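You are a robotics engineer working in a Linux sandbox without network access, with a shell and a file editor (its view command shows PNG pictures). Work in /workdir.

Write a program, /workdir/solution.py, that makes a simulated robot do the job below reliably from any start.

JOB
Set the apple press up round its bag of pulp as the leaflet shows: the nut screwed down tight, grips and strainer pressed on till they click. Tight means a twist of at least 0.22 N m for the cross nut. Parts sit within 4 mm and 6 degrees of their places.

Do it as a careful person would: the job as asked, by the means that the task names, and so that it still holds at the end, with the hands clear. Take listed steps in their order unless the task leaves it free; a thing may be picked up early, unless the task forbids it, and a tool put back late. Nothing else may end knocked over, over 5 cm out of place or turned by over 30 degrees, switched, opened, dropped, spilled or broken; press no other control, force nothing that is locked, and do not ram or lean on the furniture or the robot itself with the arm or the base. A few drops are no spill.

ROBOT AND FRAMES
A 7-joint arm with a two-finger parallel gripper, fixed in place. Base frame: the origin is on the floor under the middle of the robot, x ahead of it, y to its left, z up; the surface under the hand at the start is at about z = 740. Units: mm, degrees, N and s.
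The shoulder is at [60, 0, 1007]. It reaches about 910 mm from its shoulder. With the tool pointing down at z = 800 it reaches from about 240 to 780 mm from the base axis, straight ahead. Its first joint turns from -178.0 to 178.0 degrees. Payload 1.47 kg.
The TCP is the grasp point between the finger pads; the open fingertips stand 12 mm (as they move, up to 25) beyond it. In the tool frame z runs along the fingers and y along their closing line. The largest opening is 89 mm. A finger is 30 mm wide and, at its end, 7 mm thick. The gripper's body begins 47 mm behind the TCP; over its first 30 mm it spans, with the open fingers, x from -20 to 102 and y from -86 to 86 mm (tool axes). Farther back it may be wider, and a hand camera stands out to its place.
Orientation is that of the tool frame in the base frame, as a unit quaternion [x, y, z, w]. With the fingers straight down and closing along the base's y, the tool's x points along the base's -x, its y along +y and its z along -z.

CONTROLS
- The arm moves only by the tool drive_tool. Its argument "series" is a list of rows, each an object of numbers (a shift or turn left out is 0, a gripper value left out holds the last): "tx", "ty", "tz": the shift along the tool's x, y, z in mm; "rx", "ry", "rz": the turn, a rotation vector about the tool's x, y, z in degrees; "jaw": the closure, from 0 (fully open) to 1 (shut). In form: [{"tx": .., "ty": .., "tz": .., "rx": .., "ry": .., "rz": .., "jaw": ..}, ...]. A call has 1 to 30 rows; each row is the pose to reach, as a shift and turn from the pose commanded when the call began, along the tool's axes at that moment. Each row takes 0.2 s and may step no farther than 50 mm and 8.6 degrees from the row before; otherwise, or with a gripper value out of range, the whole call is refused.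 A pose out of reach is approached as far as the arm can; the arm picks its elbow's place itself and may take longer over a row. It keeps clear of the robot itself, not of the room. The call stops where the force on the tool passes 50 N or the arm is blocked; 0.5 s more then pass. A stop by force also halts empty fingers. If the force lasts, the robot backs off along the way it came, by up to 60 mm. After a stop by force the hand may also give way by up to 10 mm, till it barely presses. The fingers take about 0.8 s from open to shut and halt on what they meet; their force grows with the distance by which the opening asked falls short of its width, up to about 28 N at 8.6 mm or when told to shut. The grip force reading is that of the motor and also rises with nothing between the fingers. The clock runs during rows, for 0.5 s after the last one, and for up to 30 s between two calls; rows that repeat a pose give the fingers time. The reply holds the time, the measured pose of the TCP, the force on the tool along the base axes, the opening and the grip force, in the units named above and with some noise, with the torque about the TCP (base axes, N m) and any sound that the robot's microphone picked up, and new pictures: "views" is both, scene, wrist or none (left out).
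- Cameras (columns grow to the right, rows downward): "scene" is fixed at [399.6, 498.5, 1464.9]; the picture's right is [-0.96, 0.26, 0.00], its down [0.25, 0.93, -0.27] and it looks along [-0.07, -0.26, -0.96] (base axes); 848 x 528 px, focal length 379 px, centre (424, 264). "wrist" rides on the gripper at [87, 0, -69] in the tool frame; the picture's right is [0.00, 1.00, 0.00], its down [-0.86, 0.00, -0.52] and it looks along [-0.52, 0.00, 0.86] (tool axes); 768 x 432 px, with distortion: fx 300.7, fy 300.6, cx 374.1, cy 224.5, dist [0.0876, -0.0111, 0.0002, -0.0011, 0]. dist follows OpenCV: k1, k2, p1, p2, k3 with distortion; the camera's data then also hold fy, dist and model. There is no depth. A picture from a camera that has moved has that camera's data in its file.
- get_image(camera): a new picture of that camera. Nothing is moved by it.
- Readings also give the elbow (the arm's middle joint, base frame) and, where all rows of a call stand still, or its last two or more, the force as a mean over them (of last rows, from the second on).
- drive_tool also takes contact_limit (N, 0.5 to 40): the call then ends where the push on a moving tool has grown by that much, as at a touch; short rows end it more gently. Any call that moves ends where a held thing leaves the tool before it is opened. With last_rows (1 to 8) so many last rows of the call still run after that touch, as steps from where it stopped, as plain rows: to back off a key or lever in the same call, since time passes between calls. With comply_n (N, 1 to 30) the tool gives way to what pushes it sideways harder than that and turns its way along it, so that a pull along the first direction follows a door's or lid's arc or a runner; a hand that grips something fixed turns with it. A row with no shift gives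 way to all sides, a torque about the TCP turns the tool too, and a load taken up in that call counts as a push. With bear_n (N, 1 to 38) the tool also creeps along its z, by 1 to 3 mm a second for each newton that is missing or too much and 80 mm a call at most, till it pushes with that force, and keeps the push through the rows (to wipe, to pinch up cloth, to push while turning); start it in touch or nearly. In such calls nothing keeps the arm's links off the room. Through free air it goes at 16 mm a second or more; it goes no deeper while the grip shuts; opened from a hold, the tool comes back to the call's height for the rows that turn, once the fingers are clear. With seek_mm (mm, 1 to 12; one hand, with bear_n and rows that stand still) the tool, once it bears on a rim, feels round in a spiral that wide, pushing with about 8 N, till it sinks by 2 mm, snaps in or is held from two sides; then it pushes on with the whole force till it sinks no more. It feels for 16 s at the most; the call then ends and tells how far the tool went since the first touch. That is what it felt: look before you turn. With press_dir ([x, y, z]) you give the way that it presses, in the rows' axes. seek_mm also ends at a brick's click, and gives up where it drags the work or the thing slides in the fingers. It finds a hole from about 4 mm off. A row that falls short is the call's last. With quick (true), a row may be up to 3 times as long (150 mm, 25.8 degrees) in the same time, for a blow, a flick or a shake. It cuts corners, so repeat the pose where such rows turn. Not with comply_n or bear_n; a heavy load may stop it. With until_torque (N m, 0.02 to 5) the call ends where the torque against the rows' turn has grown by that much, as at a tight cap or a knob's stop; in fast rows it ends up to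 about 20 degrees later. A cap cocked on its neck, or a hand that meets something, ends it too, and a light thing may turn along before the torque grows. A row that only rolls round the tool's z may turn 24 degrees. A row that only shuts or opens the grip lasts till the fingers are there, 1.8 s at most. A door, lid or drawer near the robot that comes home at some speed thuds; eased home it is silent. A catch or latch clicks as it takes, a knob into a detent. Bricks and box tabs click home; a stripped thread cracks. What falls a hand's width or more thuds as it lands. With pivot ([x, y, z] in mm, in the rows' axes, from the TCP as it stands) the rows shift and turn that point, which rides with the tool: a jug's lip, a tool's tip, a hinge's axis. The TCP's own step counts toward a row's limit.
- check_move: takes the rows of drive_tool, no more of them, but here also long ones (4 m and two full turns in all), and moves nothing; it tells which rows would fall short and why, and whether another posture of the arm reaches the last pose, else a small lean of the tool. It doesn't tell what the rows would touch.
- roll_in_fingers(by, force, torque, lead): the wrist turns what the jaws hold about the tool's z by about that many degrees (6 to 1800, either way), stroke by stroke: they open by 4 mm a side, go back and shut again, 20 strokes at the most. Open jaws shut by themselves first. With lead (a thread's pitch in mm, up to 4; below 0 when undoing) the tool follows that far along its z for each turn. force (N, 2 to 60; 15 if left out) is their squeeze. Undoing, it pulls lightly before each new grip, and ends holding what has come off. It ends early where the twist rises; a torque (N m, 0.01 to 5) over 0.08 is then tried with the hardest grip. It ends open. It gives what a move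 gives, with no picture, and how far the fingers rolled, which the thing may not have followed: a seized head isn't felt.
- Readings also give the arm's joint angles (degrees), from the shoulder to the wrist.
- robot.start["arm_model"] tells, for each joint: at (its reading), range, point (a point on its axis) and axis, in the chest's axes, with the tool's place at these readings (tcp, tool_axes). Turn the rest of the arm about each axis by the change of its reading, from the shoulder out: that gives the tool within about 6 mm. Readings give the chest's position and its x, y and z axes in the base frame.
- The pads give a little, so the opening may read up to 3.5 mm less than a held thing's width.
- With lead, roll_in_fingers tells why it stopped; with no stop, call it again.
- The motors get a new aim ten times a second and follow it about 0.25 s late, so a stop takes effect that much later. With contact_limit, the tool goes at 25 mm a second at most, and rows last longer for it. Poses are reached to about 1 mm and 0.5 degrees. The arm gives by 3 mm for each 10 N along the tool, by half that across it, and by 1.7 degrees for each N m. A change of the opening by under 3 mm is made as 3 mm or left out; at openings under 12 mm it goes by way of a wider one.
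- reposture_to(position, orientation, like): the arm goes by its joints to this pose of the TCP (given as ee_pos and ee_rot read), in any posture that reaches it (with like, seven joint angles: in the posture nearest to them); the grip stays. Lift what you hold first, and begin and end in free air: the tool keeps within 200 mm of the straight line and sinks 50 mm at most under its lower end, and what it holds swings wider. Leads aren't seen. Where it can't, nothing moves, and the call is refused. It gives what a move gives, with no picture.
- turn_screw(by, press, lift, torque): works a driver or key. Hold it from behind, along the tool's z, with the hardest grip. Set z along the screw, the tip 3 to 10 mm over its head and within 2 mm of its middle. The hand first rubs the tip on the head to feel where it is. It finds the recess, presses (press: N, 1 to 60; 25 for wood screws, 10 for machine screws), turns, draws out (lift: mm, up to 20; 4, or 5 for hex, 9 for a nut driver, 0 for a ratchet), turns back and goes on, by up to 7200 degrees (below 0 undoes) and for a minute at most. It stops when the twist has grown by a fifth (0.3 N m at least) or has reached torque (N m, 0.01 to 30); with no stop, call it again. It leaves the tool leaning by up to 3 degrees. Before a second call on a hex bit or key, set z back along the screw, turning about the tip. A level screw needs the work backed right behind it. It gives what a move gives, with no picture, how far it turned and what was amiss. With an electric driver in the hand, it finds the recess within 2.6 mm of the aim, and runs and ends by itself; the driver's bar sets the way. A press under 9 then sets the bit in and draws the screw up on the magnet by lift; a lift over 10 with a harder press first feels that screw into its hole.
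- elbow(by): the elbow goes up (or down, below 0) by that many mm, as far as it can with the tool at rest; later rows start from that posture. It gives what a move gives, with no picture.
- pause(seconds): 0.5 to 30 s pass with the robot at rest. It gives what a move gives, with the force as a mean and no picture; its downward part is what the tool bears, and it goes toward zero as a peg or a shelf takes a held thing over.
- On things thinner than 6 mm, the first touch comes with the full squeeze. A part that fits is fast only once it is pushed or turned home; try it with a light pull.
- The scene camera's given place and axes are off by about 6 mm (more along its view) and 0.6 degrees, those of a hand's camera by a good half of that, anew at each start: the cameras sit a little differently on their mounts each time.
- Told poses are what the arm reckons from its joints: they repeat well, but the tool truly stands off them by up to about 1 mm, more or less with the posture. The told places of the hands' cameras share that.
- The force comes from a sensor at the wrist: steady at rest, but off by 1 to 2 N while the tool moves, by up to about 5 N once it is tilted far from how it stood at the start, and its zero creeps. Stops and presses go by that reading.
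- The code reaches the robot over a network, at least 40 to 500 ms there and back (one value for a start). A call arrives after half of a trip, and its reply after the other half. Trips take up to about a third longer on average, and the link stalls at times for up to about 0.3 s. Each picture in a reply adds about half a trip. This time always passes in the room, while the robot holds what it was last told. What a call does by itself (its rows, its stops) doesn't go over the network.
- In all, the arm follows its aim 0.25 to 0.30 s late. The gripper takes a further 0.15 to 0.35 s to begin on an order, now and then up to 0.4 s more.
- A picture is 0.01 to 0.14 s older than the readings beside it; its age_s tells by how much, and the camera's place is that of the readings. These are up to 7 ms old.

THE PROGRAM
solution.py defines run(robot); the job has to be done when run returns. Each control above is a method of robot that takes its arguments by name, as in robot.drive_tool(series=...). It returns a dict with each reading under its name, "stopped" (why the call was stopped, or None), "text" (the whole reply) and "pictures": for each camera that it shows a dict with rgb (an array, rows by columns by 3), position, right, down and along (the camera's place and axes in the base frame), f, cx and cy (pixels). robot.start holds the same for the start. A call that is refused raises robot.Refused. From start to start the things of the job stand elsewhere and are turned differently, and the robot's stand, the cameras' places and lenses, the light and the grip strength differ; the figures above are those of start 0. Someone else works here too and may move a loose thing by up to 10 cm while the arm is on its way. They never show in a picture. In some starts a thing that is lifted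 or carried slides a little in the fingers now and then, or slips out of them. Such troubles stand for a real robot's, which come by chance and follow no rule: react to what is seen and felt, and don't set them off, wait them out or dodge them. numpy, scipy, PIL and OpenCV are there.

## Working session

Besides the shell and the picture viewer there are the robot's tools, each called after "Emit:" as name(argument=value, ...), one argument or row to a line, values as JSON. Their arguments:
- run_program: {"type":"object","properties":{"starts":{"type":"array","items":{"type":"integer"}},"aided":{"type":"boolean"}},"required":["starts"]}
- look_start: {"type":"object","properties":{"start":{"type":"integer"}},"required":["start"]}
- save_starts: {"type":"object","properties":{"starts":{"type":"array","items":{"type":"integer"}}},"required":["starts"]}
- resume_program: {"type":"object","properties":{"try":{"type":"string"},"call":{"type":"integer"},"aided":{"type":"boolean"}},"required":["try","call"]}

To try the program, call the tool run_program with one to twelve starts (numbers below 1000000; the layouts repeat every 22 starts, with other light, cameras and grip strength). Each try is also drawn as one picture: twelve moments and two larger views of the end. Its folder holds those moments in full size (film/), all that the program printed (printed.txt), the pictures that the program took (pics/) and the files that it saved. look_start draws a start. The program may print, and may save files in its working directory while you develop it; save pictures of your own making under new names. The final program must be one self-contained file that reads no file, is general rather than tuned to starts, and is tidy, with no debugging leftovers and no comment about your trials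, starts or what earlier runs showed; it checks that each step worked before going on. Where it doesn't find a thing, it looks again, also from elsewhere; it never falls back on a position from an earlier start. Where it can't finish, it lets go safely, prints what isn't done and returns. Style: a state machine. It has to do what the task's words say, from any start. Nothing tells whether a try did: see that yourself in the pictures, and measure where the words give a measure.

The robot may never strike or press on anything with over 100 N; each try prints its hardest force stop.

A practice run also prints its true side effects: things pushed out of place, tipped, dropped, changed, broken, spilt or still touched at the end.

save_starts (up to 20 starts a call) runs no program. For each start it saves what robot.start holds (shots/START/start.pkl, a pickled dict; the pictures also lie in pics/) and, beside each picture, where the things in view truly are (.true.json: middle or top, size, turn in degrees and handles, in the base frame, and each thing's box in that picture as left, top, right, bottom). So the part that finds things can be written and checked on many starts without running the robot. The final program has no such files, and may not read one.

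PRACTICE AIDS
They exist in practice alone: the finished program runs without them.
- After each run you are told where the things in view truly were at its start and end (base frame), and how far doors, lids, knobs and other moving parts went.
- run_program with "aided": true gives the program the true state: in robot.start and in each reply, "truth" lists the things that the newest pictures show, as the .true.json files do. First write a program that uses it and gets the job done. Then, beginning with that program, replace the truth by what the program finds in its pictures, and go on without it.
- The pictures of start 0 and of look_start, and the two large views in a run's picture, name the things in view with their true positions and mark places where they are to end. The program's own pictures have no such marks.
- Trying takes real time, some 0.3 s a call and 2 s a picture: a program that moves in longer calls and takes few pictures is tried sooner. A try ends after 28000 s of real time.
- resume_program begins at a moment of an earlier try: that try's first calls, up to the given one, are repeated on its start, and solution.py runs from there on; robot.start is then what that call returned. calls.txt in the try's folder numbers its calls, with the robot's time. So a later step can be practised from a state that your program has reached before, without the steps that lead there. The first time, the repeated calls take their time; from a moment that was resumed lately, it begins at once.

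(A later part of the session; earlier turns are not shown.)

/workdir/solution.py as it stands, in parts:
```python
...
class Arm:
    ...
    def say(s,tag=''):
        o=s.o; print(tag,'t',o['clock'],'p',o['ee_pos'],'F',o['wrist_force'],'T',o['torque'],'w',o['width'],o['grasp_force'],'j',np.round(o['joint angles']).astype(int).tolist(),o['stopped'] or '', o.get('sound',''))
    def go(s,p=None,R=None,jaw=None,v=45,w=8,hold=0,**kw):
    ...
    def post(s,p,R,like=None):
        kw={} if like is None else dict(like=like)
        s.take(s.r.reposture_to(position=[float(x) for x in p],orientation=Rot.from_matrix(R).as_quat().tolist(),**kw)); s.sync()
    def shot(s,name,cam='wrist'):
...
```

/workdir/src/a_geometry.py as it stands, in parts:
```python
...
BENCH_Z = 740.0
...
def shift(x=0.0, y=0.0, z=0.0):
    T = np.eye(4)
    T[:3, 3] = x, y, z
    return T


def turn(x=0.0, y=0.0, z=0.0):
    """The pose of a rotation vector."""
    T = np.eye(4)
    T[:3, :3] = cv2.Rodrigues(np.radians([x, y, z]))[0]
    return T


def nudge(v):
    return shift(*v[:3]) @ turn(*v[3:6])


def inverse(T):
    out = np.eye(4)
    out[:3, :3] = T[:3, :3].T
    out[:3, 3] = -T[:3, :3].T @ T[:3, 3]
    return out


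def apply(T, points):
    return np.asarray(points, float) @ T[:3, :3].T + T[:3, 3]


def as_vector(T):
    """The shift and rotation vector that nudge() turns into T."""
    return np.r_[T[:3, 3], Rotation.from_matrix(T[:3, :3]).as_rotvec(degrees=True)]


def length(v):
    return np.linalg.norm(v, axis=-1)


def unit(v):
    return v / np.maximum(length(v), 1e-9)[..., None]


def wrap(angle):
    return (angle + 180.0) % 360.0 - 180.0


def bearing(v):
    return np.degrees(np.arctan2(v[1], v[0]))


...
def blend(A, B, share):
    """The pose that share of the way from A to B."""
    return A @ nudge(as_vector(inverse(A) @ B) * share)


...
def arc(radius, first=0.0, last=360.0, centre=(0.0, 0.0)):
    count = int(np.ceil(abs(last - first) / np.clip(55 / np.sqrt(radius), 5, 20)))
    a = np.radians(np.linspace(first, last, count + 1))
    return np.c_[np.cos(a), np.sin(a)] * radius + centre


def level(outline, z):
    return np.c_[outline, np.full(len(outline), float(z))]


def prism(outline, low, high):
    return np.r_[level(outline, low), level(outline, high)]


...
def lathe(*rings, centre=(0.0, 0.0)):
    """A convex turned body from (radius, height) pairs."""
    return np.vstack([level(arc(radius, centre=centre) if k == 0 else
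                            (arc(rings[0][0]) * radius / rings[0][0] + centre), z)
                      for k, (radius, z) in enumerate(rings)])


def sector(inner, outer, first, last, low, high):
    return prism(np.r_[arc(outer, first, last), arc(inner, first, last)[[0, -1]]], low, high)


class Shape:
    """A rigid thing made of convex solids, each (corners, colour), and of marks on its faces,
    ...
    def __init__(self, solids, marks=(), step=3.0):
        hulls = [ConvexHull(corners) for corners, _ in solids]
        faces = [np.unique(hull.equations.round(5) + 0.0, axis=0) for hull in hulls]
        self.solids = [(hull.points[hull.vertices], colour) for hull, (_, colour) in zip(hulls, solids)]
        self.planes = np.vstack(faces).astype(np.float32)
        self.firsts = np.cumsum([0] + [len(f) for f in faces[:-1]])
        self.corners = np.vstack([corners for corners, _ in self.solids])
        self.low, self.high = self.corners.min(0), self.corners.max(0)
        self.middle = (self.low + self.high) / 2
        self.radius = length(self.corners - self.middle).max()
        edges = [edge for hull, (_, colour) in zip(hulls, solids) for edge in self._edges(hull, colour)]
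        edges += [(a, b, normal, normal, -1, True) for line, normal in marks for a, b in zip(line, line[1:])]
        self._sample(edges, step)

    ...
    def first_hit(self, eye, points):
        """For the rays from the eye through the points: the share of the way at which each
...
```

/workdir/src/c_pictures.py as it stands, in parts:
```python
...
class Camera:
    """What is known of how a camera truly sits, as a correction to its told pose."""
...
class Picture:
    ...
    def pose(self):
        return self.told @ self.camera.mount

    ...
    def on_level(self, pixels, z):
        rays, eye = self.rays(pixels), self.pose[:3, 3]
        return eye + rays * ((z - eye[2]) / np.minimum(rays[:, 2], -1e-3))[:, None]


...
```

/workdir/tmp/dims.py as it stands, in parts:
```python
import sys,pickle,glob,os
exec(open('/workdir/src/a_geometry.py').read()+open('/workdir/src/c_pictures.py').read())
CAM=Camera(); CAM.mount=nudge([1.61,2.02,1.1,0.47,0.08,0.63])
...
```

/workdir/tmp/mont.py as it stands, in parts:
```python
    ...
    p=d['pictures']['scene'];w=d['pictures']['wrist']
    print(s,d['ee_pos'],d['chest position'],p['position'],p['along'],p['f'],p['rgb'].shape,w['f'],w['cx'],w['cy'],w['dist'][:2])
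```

View /workdir/tmp/a.png

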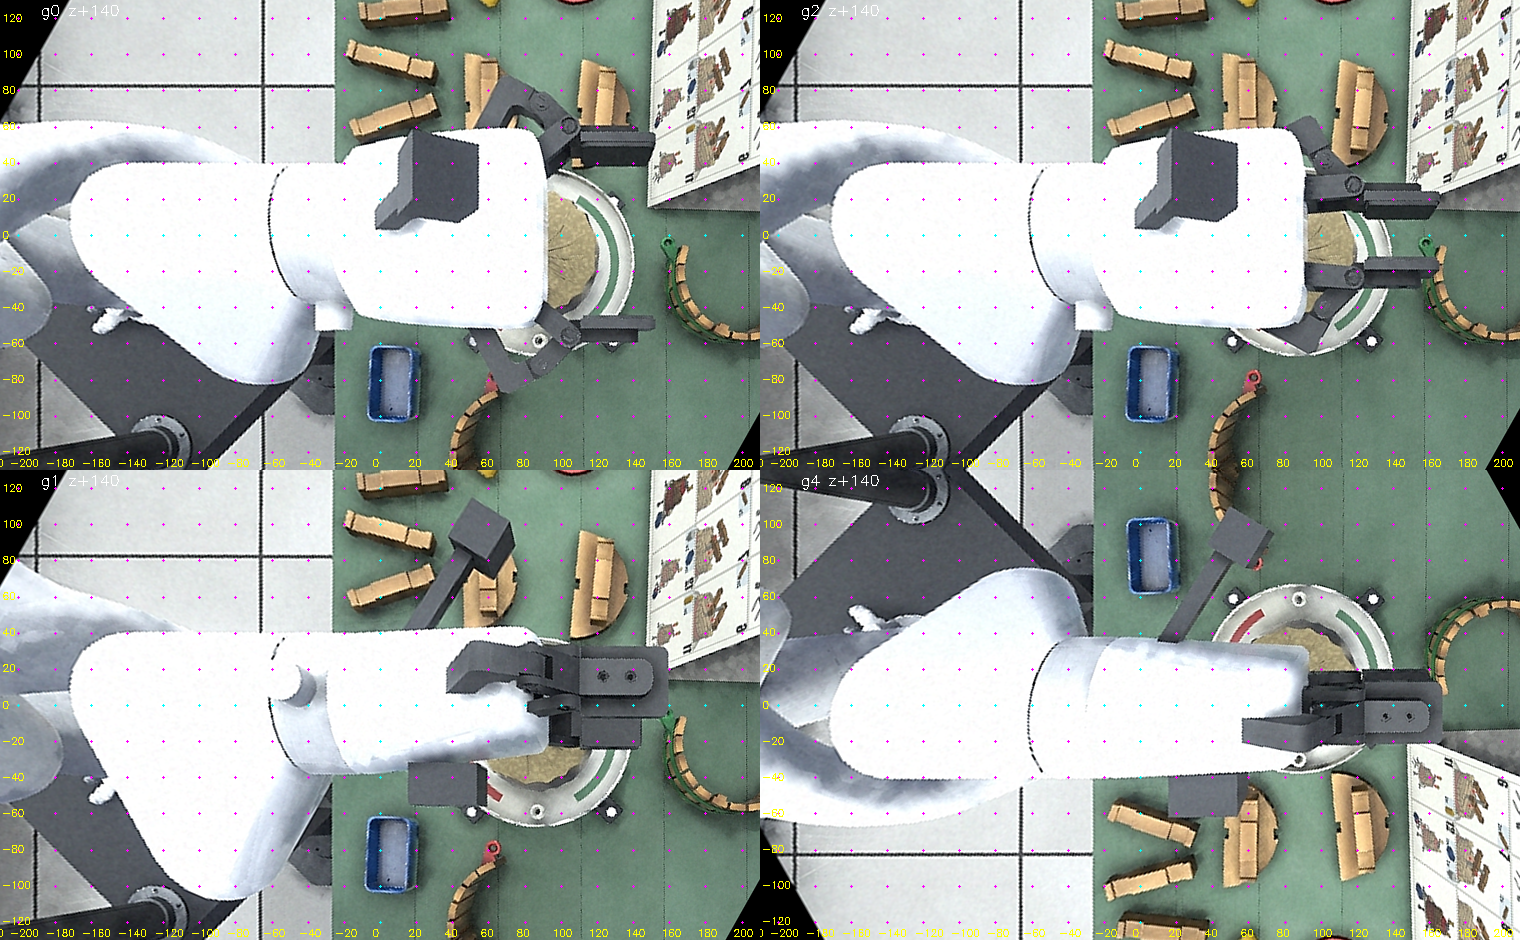

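```bash
cd /workdir
cat > src/b_parts.py <<'E'


# ---------------------------------------------------------------- the press and its parts
# A part's origin lies in its underside as assembled.  The press's origin is on the bench
# under the spindle, with the spout toward -x.

BENCH, WOOD, RED, GREEN, YELLOW, BLUE, DARK, WHITE, CLOTH, STEEL = range(10)
UP = np.array([0.0, 0.0, 1.0])
TRAY_Z, BAG_Z, SPINDLE_Z = 68.0, 146.0, 280.0
CRIB, PIN_Y, PEG_X, OUTLET_X, DISH_X = 37.7, 100.0, 58.0, -138.7, -164.0


def ring(radius, z, centre=(0.0, 0.0), normal=UP):
    return level(arc(radius, centre=centre), z), normal


def press_shape():
    solids = [(lathe((116.7, 62), (116.7, TRAY_Z)), WHITE),
              (lathe((68, TRAY_Z), (68, BAG_Z - 1)), CLOTH),
              (lathe((5.8, BAG_Z - 2), (5.8, SPINDLE_Z)), STEEL),
              (box((-162, -110), (-25, 25), (62, TRAY_Z)), WHITE),
              (box((-162, -159), (-25, 25), (62, 80)), WHITE),
              (box((-112.7, -108.7), (-33.7, 33.7), (0, 5)), DARK)]
    solids += [(sector(114, 117, a, a + 10.6, 62, 80), WHITE) for a in np.arange(32) * 10.5 - 168]
    marks = [ring(6.8, TRAY_Z, (OUTLET_X, 0))]
    for side, colour in ((1, GREEN), (-1, RED)):
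        solids += [(box((-162, -113), (22 * side, 25 * side), (62, 80)), WHITE),
                   (box((-200, -110), (29.7 * side, 33.7 * side), (0, 5)), DARK),
                   (lathe((8.5, TRAY_Z), (8.5, 88), centre=(0, PIN_Y * side)), WHITE)]
        marks.append(ring(5.2, 88, (0, PIN_Y * side)))
        solids += [(sector(89.4, 100.2, a, a + 10, TRAY_Z - 1, TRAY_Z + 0.4) * [side, side, 1], colour)
                   for a in range(-60, 60, 10)]
    return Shape(solids, marks, step=5)


def feet_shape():
    return Shape([(apply(turn(z=a), corners), DARK) for a in (45, 135, 225, 315)
                  for corners in (box((112, 152), (-13, 13), (0, 10)), box((90, 128), (-8, 8), (5, 62)))], step=8)


def basket_shape(colour, lug_top):
    solids = [(sector(76.7, 84, 16.3 * k - 6.6, 16.3 * k + 6.6, 0, 105), WOOD) for k in range(-5, 6)]
    solids.append((box((71, 80), (-6.3, 6.3), (0, 105)), WOOD))
    solids += [(sector(84, 86, a, a + 11, low, low + 21), colour)
               for a in range(-88, 88, 11) for low in (15.5, 65.5)]
    marks = []
    for side in (1, -1):
        web = np.array([[4, 85.5], [22, 82.5], [6.8, 104.2], [4, 100]]) * [1, side]
        solids += [(lathe((8, lug_top - 10), (8, lug_top), centre=(0, PIN_Y * side)), colour),
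                   (prism(web, lug_top - 10, lug_top), colour)]
        marks.append(ring(5.0, lug_top, (0, PIN_Y * side)))
    return Shape(solids, marks, step=4)


def half_plate_shape():
    batten = (CRIB - 11, CRIB + 11)
    solids = [(box((7.4, 69.2), (-9, 9), (0, 13.6)), WOOD),
              (box(batten, (-55, 55), (13, 32)), WOOD),
              (box(batten, (-25.4, 25.4), (13, 36)), WOOD)]
    for side in (1, -1):
        quarter = np.r_[arc(74.4, 6.1, 89.2), [[1, 7.8]]] * [1, side]
        solids += [(prism(quarter, 0, 13.6), WOOD),
                   (np.r_[box(batten, (49.5 * side, 55 * side), (13, 34)),
                          box(batten, (51 * side, 55 * side), (13, 36))], WOOD)]
    return Shape(solids)


def block_shape():
    solids = [(box((-60, 60), (-11, 11), (4, 20)), WOOD), (box((-25.3, 25.3), (-11, 11), (0, 24)), WOOD)]
    solids += [(np.r_[box((49.4 * side, 60 * side), (-11, 11), (2, 22)),
                      box((50.8 * side, 60 * side), (-11, 11), (0, 24))], WOOD) for side in (1, -1)]
    return Shape(solids)


def nut_shape():
    solids = [(lathe((15, 0), (15, 24)), DARK), (box((-69.3, 69.3), (-7, 7), (8.5, 20)), DARK)]
    solids += [(lathe((4.8, 19), (4.8, 40), centre=(x, 0)), STEEL) for x in (-PEG_X, PEG_X)]
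    return Shape(solids, [ring(6.2, 24), ring(6.2, 0, normal=-UP)], step=2.5)


def dish_shape():
    def outline(x, y, radius):
        signs = ((1, 1), (-1, 1), (-1, -1), (1, -1))
        return np.vstack([arc(radius, 90 * k, 90 * k + 90, (sx * (x - radius), sy * (y - radius)))[::2]
                          for k, (sx, sy) in enumerate(signs)])
    outer, inner = outline(50, 28, 10), outline(47, 25, 7)
    walls = [np.r_[np.roll(outer, k, 0)[:2], np.roll(inner, k, 0)[:2]] for k in range(len(outer))]
    return Shape([(prism(outer, 0, 3), BLUE)] + [(prism(wall, 0, 44), BLUE) for wall in walls])


PRESS, FEET = press_shape(), feet_shape()
RACK = Shape([(box((-80, 80), (-18, 18), (0, 43)), WOOD)])
RACK_HOLES, RACK_PIN_Z, RACK_STRAINER_Z = (-55.0, 0.0, 55.0), 4.0, 31.0
SHAPES = {
    "green half": basket_shape(GREEN, 76.0),
    "red half": basket_shape(RED, 86.8),
    "pin": Shape([(lathe((3.1, 0), (3.1, 80)), STEEL), (lathe((7.9, 79), (7.9, 97)), YELLOW),
                  (lathe((9.4, 96), (9.4, 100.5), (8, 102)), YELLOW)], step=2),
    "half plate": half_plate_shape(),
    "block": block_shape(),
    "thrust plate": Shape([(lathe((52, 0), (52, 7.8)), RED), (lathe((16.8, 7), (16.8, 26)), RED)],
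                          [ring(7, 26), ring(7, 0, normal=-UP)]),
    "nut": nut_shape(),
    "grip": Shape([(lathe((12, 0), (12, 36), (10.5, 41), (6, 44)), YELLOW)], [ring(5.2, 0, normal=-UP)], step=2),
    "dish": dish_shape(),
    "strainer": Shape([(lathe((6.6, 0), (6.6, 13)), STEEL), (lathe((13.8, 12), (13.8, 36.5), (8, 41)), STEEL)], step=2),
    "rack": RACK,
}


# ---------------------------------------------------------------- the hand

MAX_OPENING = 89.0


def fingertip(opening):
    """How far the fingertips stand beyond the TCP."""
    return float(np.interp(opening, [0, 18, 27, 40, 54, 71, 89], [23.9, 24.8, 24.8, 23.9, 21.9, 18.1, 12]))


HAND = Shape([(np.r_[box((-22, 22), (-50, 50), (-47, -48)), box((-30, 30), (-53, 53), (-70, -71)),
                     box((-38, 38), (-50, 50), (-135, -160))], WHITE),
              (box((-39, 39), (-54, 39), (-160, -205)), WHITE),
              (box((-59, -30), (-26, 26), (-84, -124)), DARK),
              (apply(shift(93, 0, -79) @ turn(y=-31), box((-15, 15), (-15, 15), (-14, 11))), DARK),
              (np.r_[box((36, 44), (-7, 7), (-120, -132)), box((80, 92), (-7, 7), (-82, -92))], DARK)], step=8)
FINGER_SHAPES = {}


def finger_shape(opening):
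    opening = int(round(opening))
    if opening not in FINGER_SHAPES:
        gap, tip, solids = opening / 2, fingertip(opening), []
        for side in (1, -1):
            def span(near, far):
                return side * (gap + near), side * (gap + far)
            solids += [(box((-15, 15), span(0, 7), (tip, tip - 38)), DARK),
                       (np.r_[box((-9, 9), span(6, 11), (tip - 6, tip - 30)),
                              box((-12, 12), span(6, 19), (tip - 36, tip - 50))], DARK),
                       (np.r_[box((-15, 15), span(2, 24), (tip - 42, tip - 50)),
                              box((-15, 15), span(-8, 47 - 0.05 * opening), (tip - 68, tip - 84))], DARK)]
        FINGER_SHAPES[opening] = Shape(solids, step=4)
    return FINGER_SHAPES[opening]
E
cat > tmp/base.py <<'E'
import sys,pickle,glob,os,json,time
_src=''.join(open(f).read() for f in sorted(glob.glob('/workdir/src/[a-z]_*.py')))
open('/workdir/tmp/sol.py','w').write(_src)
sys.path.insert(0,'/workdir/tmp')
from sol import *
def load(s): return pickle.load(open(f'/workdir/shots/{s}/start.pkl','rb'))
KN={'half plate':'half plate','press block':'block','thrust plate':'thrust plate','blue juice dish':'dish','green basket half':'green half','red basket half':'red half','basket pin':'pin','cross nut':'nut','outlet strainer':'strainer','yellow grip':'grip'}
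def truth_pose(t):
    k=KN[t['name']];c=np.array(t['centre']);y=t['yaw'];S=SHAPES[k]
    if k.endswith(' half') or k=='half plate': R=turn(z=y+90)
    elif k=='dish': R=turn(z=y+90)
    elif k=='nut' and t['tilt']>45: R=turn(z=y)@turn(x=90)
    elif k=='grip' and t['tilt']>45: R=turn(z=y)@turn(y=90)
    else: R=turn(z=y)
    return k,shift(*c)@R@shift(*-S.middle)
def truths(s):
    out=[]
    for c in('scene','wrist'):
        for t in json.load(open(f'/workdir/shots/{s}/pics/000_{c}.true.json'))['things']:
            if not any(t['centre']==o['centre'] for o in out): out.append(t)
    return [truth_pose(t) for t in out]
def true_press(s):
    T=dict((k,T) for k,T in truths(s))['strainer'];y=round(bearing(T[:3,0])+90)
    return shift(T[0,3],T[1,3],740)@turn(z=y)@shift(90,-435)
def toolof(d):
    T=shift(*d['ee_pos']);T[:3,:3]=Rotation.from_quat(d['ee_rot']).as_matrix();return T
E
cat > tmp/col.py <<'E'
from base import *
out=[]
for s in range(40):
    d=load(s);things=[(SHAPES[k],T) for k,T in truths(s)]+[(PRESS,true_press(s)),(RACK,true_press(s)@shift(-35,435))]
    for c in('wrist',):
        p=Picture(d['pictures'][c],Camera(),toolof(d))
        th=things+[(finger_shape(89),p.tool)]
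        u,v=np.meshgrid(np.arange(2,p.size[0],3),np.arange(2,p.size[1],3));px=np.c_[u.ravel(),v.ravel()]
        X=p.on_level(px,740);eye=p.pose[:3,3];loc=apply(inverse(true_press(s)),X)
        lab=np.where((loc[:,0]>-280)&(loc[:,0]<140)&(abs(loc[:,1])<580),0,-1);best=np.ones(len(X))
        for n,(sh,T) in enumerate(th):
            o,t=apply(inverse(T),eye),apply(inverse(T),X);near=np.flatnonzero(length(np.cross(unit(t-o),sh.middle-o))<sh.radius)
            h,col=sh.first_hit(o,t[near]);m=h<best[near];best[near[m]]=h[m];lab[near[m]]=col[m] if n<len(things) else -1
        lab=lab.reshape(u.shape).astype(np.float32);k=np.ones((2,2));good=cv2.erode(lab,np.ones((3,3)))==cv2.dilate(lab,np.ones((3,3)))
        L=np.log(cv2.GaussianBlur(p.rgb,(0,0),.8)[v,u]+8);F=np.stack([L[...,0]-L[...,1],L[...,2]-L[...,1],L[...,1]],-1)
        b=np.median(F[good&(lab==0)],0)
        out.append(np.c_[F[good]-b,lab[good]]); 
        if s<12: print(s,b.round(2),end='; ')
A=np.vstack(out);names='BENCH WOOD RED GREEN YELLOW BLUE DARK WHITE CLOTH STEEL'.split()
im=np.full((700,1400,3),255,np.uint8);cols=[(120,170,120),(40,120,200),(0,0,255),(0,130,0),(0,220,220),(255,0,0),(0,0,0),(200,200,200),(150,0,150),(255,200,0)]
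print()
for k,n in enumerate(names):
    a=A[A[:,3]==k];print(n,len(a),[np.percentile(a[:,i],[10,50,90]).round(2).tolist() for i in range(3)] if len(a) else '')
    for x in a[np.random.permutation(len(a))[:1500]]:
        cv2.circle(im,(int(250+x[0]*250),int(300-x[1]*250)),1,cols[k],-1);cv2.circle(im,(int(950+x[0]*250),int(200-x[2]*200)),1,cols[k],-1)
cv2.imwrite('a.png',im)
E
cd tmp; time python3 col.py
```

```text
0 [-0.24 -0.12  5.03]; 1 [-0.15 -0.17  5.04]; 2 [-0.13 -0.22  5.08]; 3 [-0.12 -0.16  4.83]; 4 [-0.16 -0.14  5.03]; 5 [-0.1  -0.23  4.92]; 6 [-0.17 -0.18  5.12]; 7 [-0.1  -0.21  4.88]; 8 [-0.16 -0.13  4.95]; 9 [-0.18 -0.14  4.86]; 10 [-0.16 -0.12  4.79]; 11 [-0.08 -0.18  5.01]; 
BENCH 336357 [[-0.02, 0.0, 0.02], [-0.01, 0.0, 0.01], [-0.22, 0.0, 0.15]]
WOOD 59130 [[0.34, 0.39, 0.45], [-0.3, -0.21, -0.15], [-0.67, -0.04, 0.28]]
RED 9668 [[0.8, 1.07, 1.3], [0.02, 0.13, 0.15], [-1.18, -0.52, -0.22]]
GREEN 1177 [[-0.63, -0.53, -0.01], [-0.44, -0.39, -0.25], [-0.63, -0.38, -0.22]]
YELLOW 417 [[0.0, 0.32, 0.42], [-1.01, -0.58, -0.0], [-0.62, -0.25, 0.14]]
BLUE 12013 [[-0.49, -0.18, 0.1], [0.28, 0.55, 0.71], [-0.9, -0.51, 0.05]]
DARK 1390 [[0.08, 0.13, 0.15], [0.12, 0.19, 0.22], [-1.11, -0.66, -0.33]]
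WHITE 23202 [[0.15, 0.18, 0.2], [0.06, 0.08, 0.12], [-0.04, 0.32, 0.53]]
CLOTH 33338 [[0.23, 0.25, 0.26], [-0.11, -0.08, -0.01], [-0.04, 0.18, 0.29]]
STEEL 1853 [[0.11, 0.16, 0.22], [-0.03, 0.14, 0.21], [-0.56, 0.11, 0.44]]
real	0m8.427s
user	0m14.670s
sys	0m0.933s
```

View /workdir/tmp/a.png

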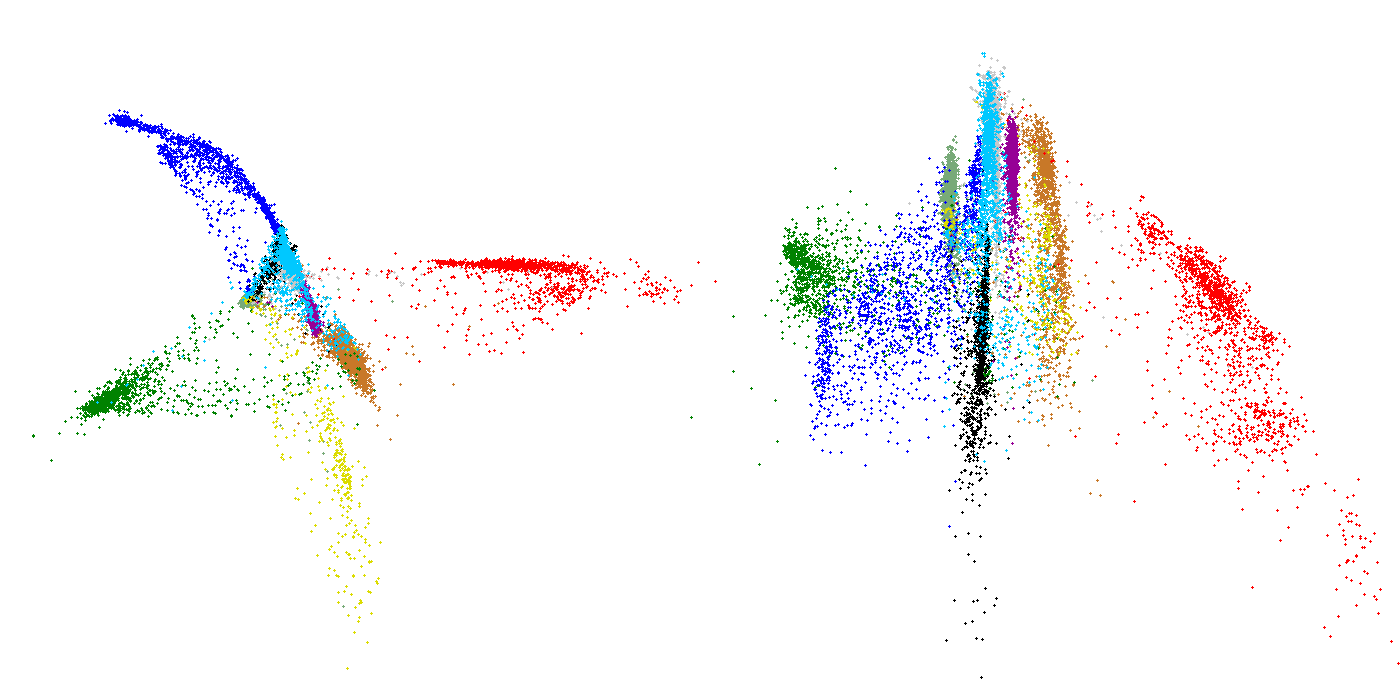

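```bash
cd /workdir; cat > src/c_pictures.py <<'E'


# ---------------------------------------------------------------- pictures

# Each colour is a stretch of (log red/green, log blue/green), taken from the bench's own, and a spread.
HUES = [(BENCH, (0.0, 0.0), (0.02, 0.02), 0.04), (WOOD, (0.33, -0.16), (0.47, -0.34), 0.065),
        (RED, (0.75, 0.12), (1.9, 0.0), 0.12), (GREEN, (-0.32, -0.26), (-0.75, -0.48), 0.08),
        (YELLOW, (0.22, -0.58), (0.5, -1.6), 0.11), (BLUE, (0.02, 0.42), (-0.55, 0.75), 0.08),
        (WHITE, (0.12, 0.21), (0.19, 0.07), 0.045), (CLOTH, (0.23, -0.03), (0.255, -0.09), 0.025)]


class Camera:
    """What is learnt of a camera: how it truly sits against its told pose, and how the bench looks in it."""

    def __init__(self):
        self.mount = np.eye(4)
        self.bench = np.array([-0.15, -0.17, 4.95])

    def colours(self, rgb):
        """Each pixel's colour class."""
        logs = np.log(cv2.GaussianBlur(rgb, (0, 0), 0.7) + 8)
        tone = np.dstack([logs[..., 0] - logs[..., 1], logs[..., 2] - logs[..., 1], logs[..., 1]])
        red, blue = tone[..., 0], tone[..., 1]
        greenish = (np.abs(red + blue + 0.34) < 0.13) & (np.abs(red - blue) < 0.25) & (tone[..., 2] > 4.0)
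        if greenish.mean() > 0.06:
            self.bench = np.median(tone[greenish], axis=0)
        tone -= self.bench.astype(np.float32)
        misfits = []
        for _, one, other, spread in HUES:
            span, off = np.float32(np.subtract(other, one)), tone[..., :2] - np.float32(one)
            misfits.append(length(off - np.clip(off @ span / (span @ span), 0, 1)[..., None] * span) / spread)
        colours = np.array([hue[0] for hue in HUES], np.uint8)[np.argmin(misfits, axis=0)]
        colours[(colours == WHITE) & (tone[..., 2] < -0.2)] = DARK
        colours[(rgb[..., 0] > 245) & (tone[..., 1] < -0.1) & (colours != YELLOW)] = WOOD
        return colours


class Picture:
    def __init__(self, data, camera, tool=None, opening=MAX_OPENING):
        self.rgb = np.asarray(data["rgb"], np.float32)
        self.camera, self.tool = camera, tool
        self.colours = camera.colours(self.rgb)
        self.fingers = [] if tool is None else [(finger_shape(opening), tool)]
        self.told = np.eye(4)
        self.told[:3] = np.c_[data["right"], data["down"], data["along"], data["position"]]
        self.focal = np.array([data["f"], data.get("fy", data["f"])])
        self.centre = np.array([data["cx"], data["cy"]])
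        self.lens = np.array(data.get("dist", np.zeros(5)), float)
        self.size = np.array(self.rgb.shape[1::-1])
        self.masks = {}

    @property
    def pose(self):
        return self.told @ self.camera.mount

    def mask(self, colours):
        """1 where the picture has one of the colours; steel may look white or dark."""
        key = frozenset(colours) | ({WHITE, DARK} if STEEL in colours else set())
        if key not in self.masks:
            self.masks[key] = cv2.GaussianBlur(np.isin(self.colours, list(key)).astype(np.float32), (0, 0), 0.7)
        return self.masks[key]

    def project(self, points):
        """Where points of the base frame show; far outside the picture for those that can't."""
        local = apply(inverse(self.pose), points)
        depth = np.maximum(local[..., 2], 1.0)
        x, y = local[..., 0] / depth, local[..., 1] / depth
        k1, k2, p1, p2, k3 = self.lens
        r2 = np.minimum(x * x + y * y, 4.0)
        grow, near = 1 + r2 * (k1 + r2 * (k2 + r2 * k3)), r2 < 4.0
        bent = np.stack([x * grow + near * (2 * p1 * x * y + p2 * (r2 + 2 * x * x)),
                         y * grow + near * (p1 * (r2 + 2 * y * y) + 2 * p2 * x * y)], -1)
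        return np.where(local[..., 2:] > 1.0, bent * self.focal + self.centre, -1e4)

    def holds(self, pixels, margin=2):
        return ((pixels >= margin) & (pixels <= self.size - 1 - margin)).all(-1)

    def on_level(self, pixels, z):
        """The points at height z that show at these pixels."""
        matrix = np.array([[self.focal[0], 0, self.centre[0]], [0, self.focal[1], self.centre[1]], [0, 0, 1]])
        flat = cv2.undistortPoints(np.asarray(pixels, float).reshape(-1, 1, 2), matrix, self.lens)
        rays, eye = level(flat.reshape(-1, 2), 1) @ self.pose[:3, :3].T, self.pose[:3, 3]
        return eye + rays * ((z - eye[2]) / np.minimum(rays[:, 2], -1e-3))[:, None]

    def uncovered(self, things):
        """1 where none of the things, each (shape, pose), nor the fingers cover the picture."""
        free = np.ones(self.rgb.shape[:2], np.uint8)
        for shape, pose in [*things, *self.fingers]:
            for corners, _ in shape.solids:
                pixels = self.project(apply(pose, corners))
                pixels = pixels[self.holds(pixels, -900)]
                if len(pixels) > 2:
                    cv2.fillConvexPoly(free, cv2.convexHull(pixels.round().astype(np.int32)), 0)
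        return cv2.erode(free, np.ones((5, 5), np.uint8)).astype(np.float32)


def sample(image, pixels):
    """The image's values at a two-dimensional array of pixel places."""
    return cv2.remap(image, np.ascontiguousarray(pixels, np.float32), None, cv2.INTER_LINEAR)


class Edges:
    """The edges of a shape that a picture can show past other things, each (shape, pose)."""

    def __init__(self, picture, shape, pose, others=()):
        self.picture, eye = picture, picture.pose[:3, 3]
        local_eye = apply(inverse(pose), eye)
        facing = np.einsum("nkj,nj->nk", shape.normals, unit(local_eye - shape.points))
        outline = (facing.min(1) <= 0) & (facing.max(1) > 0)
        index = np.flatnonzero(outline | shape.sharp & (facing.min(1) > 0.2))
        index = index[picture.holds(picture.project(apply(pose, shape.points[index])), 4)]
        outward = np.cross(shape.tangents[index], shape.points[index] - local_eye)
        outward = unit(outward * np.sign((outward * shape.normals[index].sum(1)).sum(1) + 1e-9)[:, None])
        lifted = shape.points[index] + 0.3 * unit(shape.normals[index].sum(1)) + 0.5 * outward * outline[index, None]
        share, behind = np.full(len(index), np.inf), np.full(len(index), BENCH)
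        for screen, place in [(shape, pose), *picture.fingers, *others]:
            back = inverse(place)
            origin, targets = apply(back, eye), apply(back @ pose, lifted)
            near = length(np.cross(unit(targets - origin), screen.middle - origin)) < screen.radius
            near = np.flatnonzero(near & (share >= 1))
            if len(near):
                met, colour = screen.first_hit(origin, targets[near])
                nearer = met < share[near]
                share[near[nearer]], behind[near[nearer]] = met[nearer], colour[nearer]
        seen = share >= 1
        index = index[seen]
        self.points, self.colours = shape.points[index], shape.colours[index]
        self.pixels = picture.project(apply(pose, self.points))
        along = unit(picture.project(apply(pose, self.points + 0.5 * shape.tangents[index])) - self.pixels)
        self.normals = along[:, ::-1] * [1, -1]
        moved = picture.project(apply(pose, self.points + 0.5 * outward[seen])) - self.pixels
        self.normals[(self.normals * moved).sum(1) < 0] *= -1
        self.outline = outline[index]
        self.standing_out = self.outline & ~np.isin(behind[seen], shape.palette)
        self.palette = shape.palette

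    def profiles(self, image, offsets):
        """The image along each normal, smoothed a little along the edge."""
        line = self.pixels[:, None] + self.normals[:, None] * offsets[None, :, None]
        side = (self.normals[:, ::-1] * [1, -1])[:, None]
        return sum(sample(image, line + k * side) for k in (-1, 0, 1)) / 3

    def by_colour(self, reach):
        """How far along each normal the shape's colours end, and where that is found."""
        offsets = np.arange(-reach - 2.0, reach + 2.01)
        values = self.profiles(self.picture.mask(self.palette), offsets)
        off, found = best_peaks(values[:, :-2] - values[:, 2:], offsets[1:-1], reach, 0.3)
        return off, found & self.standing_out

    def by_contrast(self, reach):
        """How far along each normal the picture has an edge, and where one is found."""
        offsets = np.arange(-reach - 1.0, reach + 1.01, 0.5)
        values = self.profiles(self.picture.rgb, offsets)
        return best_peaks(length(values[:, 3:] - values[:, :-3]), (offsets[3:] + offsets[:-3]) / 2, reach, 12.0)

    def outline_marks(self):
        """Per outline point: 1 if the shape's colour is inside it and not outside, else less."""
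        if not self.standing_out.any():
            return np.zeros(0)
        inside, outside = self.profiles(self.picture.mask(self.palette), np.array([-2.0, 2.5]))[self.standing_out].T
        return inside * (1 - outside)


def best_peaks(strength, offsets, reach, floor):
    """Per row, the offset of the peak that is strongest for its distance, and whether there is one."""
    middle = strength[:, 1:-1]
    peak = (middle >= strength[:, :-2]) & (middle > strength[:, 2:]) & (middle > floor)
    merit = peak * np.sqrt(np.abs(middle)) * np.exp(-(offsets[1:-1] / reach) ** 2)
    k, rows = merit.argmax(1) + 1, np.arange(len(strength))
    before, at, after = strength[rows, k - 1], strength[rows, k], strength[rows, k + 1]
    fine = 0.5 * (after - before) / np.maximum(2 * at - before - after, 1e-6)
    return offsets[k] + np.clip(fine, -0.5, 0.5) * (offsets[1] - offsets[0]), peak.any(1)


COARSE = ((Edges.by_colour, 12), (Edges.by_colour, 7), (Edges.by_colour, 4))
FINE = ((Edges.by_contrast, 3), (Edges.by_contrast, 2), (Edges.by_contrast, 1.5))


def fit(things, pictures, spread, frame, rounds, others=(), camera=None):
    """The rigid motion that lays the things' edges on those in the pictures.  It is sought in the
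    given frame, with the spreads as its likely size.  With a camera, its mount is fitted too."""
    spread = np.r_[spread, (3, 3, 3, 0.4, 0.4, 0.4) if camera else ()]
    free, x = np.flatnonzero(spread), np.zeros(len(spread))
    mount = camera.mount if camera else None

    def motion(values):
        if camera:
            camera.mount = mount @ nudge(values[6:])
        return frame @ nudge(values) @ inverse(frame)

    def misses(values):
        moved = motion(values)
        return np.concatenate([((picture.project(apply(moved, points)) - targets) * normals).sum(1)
                               for picture, points, targets, normals in pairs])

    for search, reach in rounds:
        pairs, moved = [], motion(x)
        placed = [(shape, moved @ pose) for shape, pose in things]
        for picture, (k, (shape, pose)) in itertools.product(pictures, enumerate(things)):
            edges = Edges(picture, *placed[k], [*placed[:k], *placed[k + 1:], *others])
            if len(edges.points):
                off, found = search(edges, reach)
                targets = edges.pixels + edges.normals * off[:, None]
                pairs.append((picture, apply(pose, edges.points[found]), targets[found], edges.normals[found]))
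        if sum(len(pair[1]) for pair in pairs) < 10:
            break
        miss = misses(x)
        slopes = np.array([(misses(x + 0.01 * np.eye(len(x))[k]) - miss) / 0.01 for k in free]).T
        step, prior = np.zeros(len(free)), 1 / spread[free] ** 2
        for scale in (0.6, 0.4, 0.3, 0.25, 0.25):
            weight = 0.3 / (1 + ((miss + slopes @ step) / (scale * reach)) ** 2)
            step = -np.linalg.solve(slopes.T @ (slopes * weight[:, None]) + np.diag(prior),
                                    slopes.T @ (weight * miss) + prior * x[free])
        x[free] += step
    return motion(x)


def centre_of(shape, pose):
    return apply(pose, shape.middle)


def refine(shape, pose, pictures, spread, rounds, others=()):
    """The pose fitted to the pictures; the spreads are along and about the base's axes."""
    return fit([(shape, pose)], pictures, spread, shift(*centre_of(shape, pose)), rounds, others) @ pose


def likeness(shape, pose, pictures, others=()):
    """The share of the shape's outline that the pictures' colours bear out, and how much of it they show."""
    marks = np.concatenate([Edges(picture, shape, pose, others).outline_marks() for picture in pictures])
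    return marks.sum() / (len(marks) + 4), len(marks)


def support(shape, pose, pictures, others=()):
    """The share of the shape's visible edges that lie on an edge in the pictures."""
    total = count = 0
    for picture in pictures:
        edges = Edges(picture, shape, pose, others)
        if len(edges.points):
            off, found = edges.by_contrast(2)
            total, count = total + (found * np.exp(-(off / 1.2) ** 2)).sum(), count + len(off)
    return total / (count + 4)
E
python3 - <<'E'
import re
p='/workdir/src/a_geometry.py';s=open(p).read()
s=s.replace('''        self.corners = np.vstack(''','''        self.palette = sorted({colour for _, colour in solids})
        self.corners = np.vstack(''')
s=s.replace('''    return np.vstack([level(arc(radius, centre=centre) if k == 0 else
                            (arc(rings[0][0]) * radius / rings[0][0] + centre), z)
                      for k, (radius, z) in enumerate(rings)])''','''    circle = arc(rings[0][0]) / rings[0][0]
    return np.vstack([level(circle * radius + centre, z) for radius, z in rings])''')
open(p,'w').write(s)
E
cat > src/e_arm.py <<'E'


# ---------------------------------------------------------------- the arm

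def tool_down(heading, pitch=0.0):
    """The fingers down, the hand camera looking toward the heading; a pitch lifts the camera over them."""
    return turn(z=heading) @ turn(y=pitch + 180)


CAMERA_AT, CAMERA_VIEW = np.array([87.0, 0.0, -69.0]), np.array([-0.5175, 0.0, 0.8557])


def viewpoint(target, heading, pitch, distance):
    """The tool pose from which the hand camera looks at the target."""
    return shift(*target) @ tool_down(heading, pitch) @ shift(*-(CAMERA_AT + distance * CAMERA_VIEW))


class Kinematics:
    """The arm's joints, kept to the posture with the elbow up in the plane of the reach."""
    MOVING = [0, 1, 3, 4, 5, 6]

    def __init__(self, start):
        model, chest = start["arm_model"], shift(*start["chest position"])
        chest[:3, :3] = np.transpose(start["chest axes"])
        self.at, self.range = np.array(model["at"]), np.array(model["range"])
        self.points = apply(chest, model["point"])
        self.axes = unit(np.array(model["axis"]) @ chest[:3, :3].T)
        tool = shift(*model["tcp"])
        tool[:3, :3] = Rotation.from_matrix(np.transpose(model["tool_axes"])).as_matrix()
        self.tool, self.shoulder = chest @ tool, self.points[1]
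        self.crosses = [np.cross(np.eye(3), axis) for axis in self.axes]

    def forward(self, joints):
        """For rows of joint angles: the tool's poses and the joints' points and axes."""
        angles = np.radians(np.atleast_2d(joints) - self.at)
        R, p = np.tile(np.eye(3), (len(angles), 1, 1)), np.zeros((len(angles), 3))
        points, axes = [], []
        for angle, point, axis, K in zip(angles.T, self.points, self.axes, self.crosses):
            points.append(R @ point + p)
            axes.append(R @ axis)
            R = R @ (np.eye(3) + np.sin(angle)[:, None, None] * K + (1 - np.cos(angle))[:, None, None] * (K @ K))
            p = points[-1] - R @ point
        poses = np.tile(np.eye(4), (len(angles), 1, 1))
        poses[:, :3, :3], poses[:, :3, 3] = R, p
        return poses @ self.tool, np.stack(points, 1), np.stack(axes, 1)

    def solve(self, poses):
        """Joint angles for tool poses, and which of the poses the arm reaches with ease."""
        poses = np.reshape(poses, (-1, 4, 4))
        wrists = poses[:, :3, 3] - 247 * poses[:, :3, 2] - self.shoulder
        joints = np.tile([0.0, 15.0, 0.0, 85.0, 0.0, 75.0, 0.0], (len(poses), 1))
        joints[:, 0] = bearing(wrists.T)
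        joints[:, 6] = joints[:, 0] + 270 - bearing(poses[:, :3, 1].T)
        for _ in range(22):
            reached, points, axes = self.forward(joints)
            twist = Rotation.from_matrix(poses[:, :3, :3] @ reached[:, :3, :3].transpose(0, 2, 1)).as_rotvec()
            error = np.c_[poses[:, :3, 3] - reached[:, :3, 3], 300 * twist]
            slopes = np.concatenate([np.cross(axes, reached[:, None, :3, 3] - points), 300 * axes], 2)[:, self.MOVING]
            normal = slopes @ slopes.transpose(0, 2, 1) + 30 * np.eye(6)
            step = np.degrees(np.linalg.solve(normal, slopes @ error[:, :, None])[:, :, 0])
            joints[:, self.MOVING] += step / np.maximum(1, np.abs(step).max(1, keepdims=True) / 20)
            joints[:, 3] = np.maximum(joints[:, 3], 22)
        joints[:, [0, 4, 6]] = wrap(joints[:, [0, 4, 6]])
        inside = ((joints > self.range[:, 0] + 7) & (joints < self.range[:, 1] - 7)).all(1)
        return joints, inside & (length(error) < 0.5) & (joints[:, 5] > 12)

    def strain(self, joints):
        """A cost that grows toward the joints' ends, a stretched arm and a straight wrist."""
        room = np.minimum(joints - self.range[:, 0], self.range[:, 1] - joints).min(-1)
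        return (np.clip(1 - room / 30, 0, 1) + np.clip((40 - joints[..., 3]) / 18, 0, 1)
                + np.clip((40 - joints[..., 5]) / 20, 0, 2) + np.abs(joints[..., 6]) / 400)

    def links(self, joints):
        """Balls that hold the arm from its elbow to its wrist: their centres and radii."""
        _, points, axes = self.forward(joints)
        elbow, wrist, last = points[0, 3], points[0, 5], points[0, 6]
        forearm = [wrist - axes[0, 4] * back for back in (0, 55, 110, 165, 220, 280)]
        return np.array([elbow, *forearm, last - 70 * axes[0, 6], (wrist + last) / 2]), \
            np.array([85, 62, 58, 55, 55, 60, 70, 42, 50])


class Trouble(Exception):
    """A step didn't go as it should."""


class Arm:
    """Drives the tool to poses of the base frame and keeps the latest readings."""
    ROW_KEYS = ("tx", "ty", "tz", "rx", "ry", "rz")

    def __init__(self, robot):
        self.robot, self.kinematics, self.camera = robot, Kinematics(robot.start), Camera()
        self.note(robot.start)
        self.aim = self.pose

    def note(self, reply):
        self.stopped, self.text = reply.get("stopped"), reply["text"]
        self.pose = shift(*reply["ee_pos"])
        self.pose[:3, :3] = Rotation.from_quat(reply["ee_rot"]).as_matrix()
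        self.joints = np.array(reply["joint angles"], float)
        self.force, self.torque = np.array(reply["wrist_force"]), np.array(reply["torque"])
        self.opening = reply["width"]

    def drive(self, poses, opening=None, **options):
        """Goes through the poses, one a row.  True if it got to the last."""
        for first in range(0, len(poses), 30):
            part = poses[first:first + 30]
            rows = [dict(zip(self.ROW_KEYS, map(float, as_vector(inverse(self.aim) @ pose)))) for pose in part]
            if opening is not None:
                rows[0]["jaw"] = float(np.clip(1 - opening / MAX_OPENING, 0, 1))
            self.note(self.robot.drive_tool(series=rows, **options))
            if self.stopped:
                self.aim = self.pose
                return False
            self.aim = part[-1]
        return True

    def line(self, goal, step=30.0, swing=6.0):
        """Rows from the commanded pose straight to the goal."""
        change = as_vector(inverse(self.aim) @ goal)
        count = int(np.ceil(max(length(change[:3]) / step, length(change[3:]) / swing, 1)))
        return [blend(self.aim, goal, k / count) for k in range(1, count + 1)]

    def move(self, goal, step=30.0, **options):
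        return self.drive(self.line(goal, step), **options)

    def settle(self, goal, within=0.4):
        """A move in free air that is repeated till the measured pose is at the goal."""
        self.move(goal, 15)
        for _ in range(3):
            miss = as_vector(inverse(goal) @ self.pose)
            if self.stopped or length(miss[:3]) < within and length(miss[3:]) < 0.25:
                break
            self.aim = blend(self.aim, self.pose, 0.7)
            self.move(goal)

    def set_opening(self, opening):
        self.drive([self.aim], opening)

    def rest(self, seconds=0.5):
        self.note(self.robot.pause(seconds=seconds))

    def reposture(self, goal, joints):
        self.note(self.robot.reposture_to(position=goal[:3, 3].tolist(), like=[float(j) for j in joints],
                                          orientation=Rotation.from_matrix(goal[:3, :3]).as_quat().tolist()))
        self.aim = self.pose

    def look(self):
        reply = self.robot.get_image(camera="wrist")
        self.note(reply)
        return Picture(reply["pictures"]["wrist"], self.camera, self.pose, self.opening)
E
cat > build.sh <<'E'
#!/bin/sh
cd /workdir; cat src/[a-z]_*.py "$@" > solution.py; python3 -m py_compile solution.py && wc -l solution.py
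E
chmod +x build.sh
cat > dev/e5.py <<'E'

import pickle
def run(robot):
    arm=Arm(robot);K=arm.kinematics;log=[]
    r=robot.get_image(camera='wrist');print(list(r))
    def shot():
        r=robot.get_image(camera='wrist');log.append((r['pictures']['wrist'],arm.pose,arm.opening,r.get('truth')))
    def hop(T):
        q,ok=K.solve(T);q=q[0];assert ok[0],q
        q0=K.solve(arm.aim)[0][0];n=int(np.abs(q-q0).max()/3)+2
        P=list(K.forward(q0+(q-q0)*np.linspace(0,1,n)[1:,None])[0]);P[-1]=T
        arm.drive(P);print(q.round(),(arm.joints-q).round(),as_vector(inverse(T)@arm.pose).round(1),arm.stopped)
    sc=Picture(robot.start['pictures']['scene'],Camera())
    X=sc.on_level(np.argwhere(sc.colours[::4,::4]==BENCH)[:,::-1]*4,BENCH_Z)-K.shoulder
    X=X[length(X[:,:2])<900];mid=np.mean(np.percentile(bearing(X.T),[2,98]));print('mid',mid)
    views=[shift(*K.shoulder[:2])@turn(z=mid+a)@shift(390,0,1170)@tool_down(180,38) for a in(-60,-30,0,30,60)]
    if abs(bearing(arm.pose[:3,3])-mid-60)<abs(bearing(arm.pose[:3,3])-mid+60): views.reverse()
    arm.reposture(views[0],K.solve(views[0])[0][0]);print(arm.joints);shot()
    for T in views[1:]: hop(T);shot()
    t=[x for x in robot.start['truth'] if x['name']=='outlet strainer'][0]
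    P=shift(*t['centre'][:2],740)@turn(z=t['yaw']+90)@shift(90,-435);C=apply(P,[0,0,90]);az=bearing(C-K.shoulder)
    for h,p,d in((180,31,370),(95,0,380),(20,0,380),(265,0,380)):
        hop(viewpoint(C,az+h,p,d));shot()
    pickle.dump(log,open('survey.pkl','wb'))
E
./build.sh dev/e5.py; cd tmp; python3 -c "
from base import *
d=load(1);K=Kinematics(d)
print(K.forward([[-36.8, -2.5, -4.5, 89.6, -0.2, 92.9, -41.3],[64.1, 59.3, -6.4, 60.4, 6.3, 60.8, 12.8]])[0].round(2)[:,:3,3])
t=time.time();print(K.solve([shift(390+60,0,1170)@tool_down(180,38),shift(400,600,764)@tool_down(225),shift(780,0,760)@tool_down(180),shift(850,0,760)@tool_down(180,30),shift(300,0,770)@tool_down(180),shift(500,0,770)@tool_down(90,55),shift(500,0,770)@tool_down(0,-35)]),time.time()-t)
print(tool_down(0).round(1),tool_down(180,90).round(1))"
```

```text
723 solution.py
[[ 400.08 -300.5  1150.03]
 [ 399.73  600.39  763.83]]
(array([[-5.10616834e-03, -4.43265659e+01,  0.00000000e+00,
         1.36530892e+02,  1.18280809e-02,  4.97947969e+01,
        -2.49339222e-02],
       [ 6.04747024e+01,  5.88080830e+01,  0.00000000e+00,
         6.10290004e+01,  7.72226230e-06,  6.01620561e+01,
         1.54635871e+01],
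       [ 2.42721878e-03,  7.21797060e+01,  0.00000000e+00,
         3.71155460e+01, -8.06697560e-05,  7.07038681e+01,
        -6.87950982e-03],
       [ 4.17985105e-03,  6.34902639e+01,  0.00000000e+00,
         6.54893338e+01,  1.11659479e-02,  2.10195232e+01,
        -1.75268609e-02],
       [-8.25203491e-03, -1.80730043e+01,  0.00000000e+00,
         1.75120099e+02, -3.08985388e-03,  2.29520253e+01,
        -2.37532727e-02],
       [ 2.21418377e+01,  3.21723667e+01,  0.00000000e+00,
         1.18617940e+02, -5.41050481e+01,  6.95082773e+01,
         1.51148589e+02],
       [ 1.07748480e-03,  1.88317500e+01,  0.00000000e+00,
         1.58770691e+02, -2.16416618e-02, -3.26028006e+01,
        -1.79995326e+02]]), array([ True,  True,  True,  True, False,  True, False])) 0.0075244903564453125
[[-1.  0.  0.  0.]
 [ 0.  1.  0.  0.]
 [-0.  0. -1.  0.]
 [ 0.  0.  0.  1.]] [[ 0. -0.  1.  0.]
 [-0. -1. -0.  0.]
 [ 1.  0. -0.  0.]
 [ 0.  0.  0.  1.]]
```

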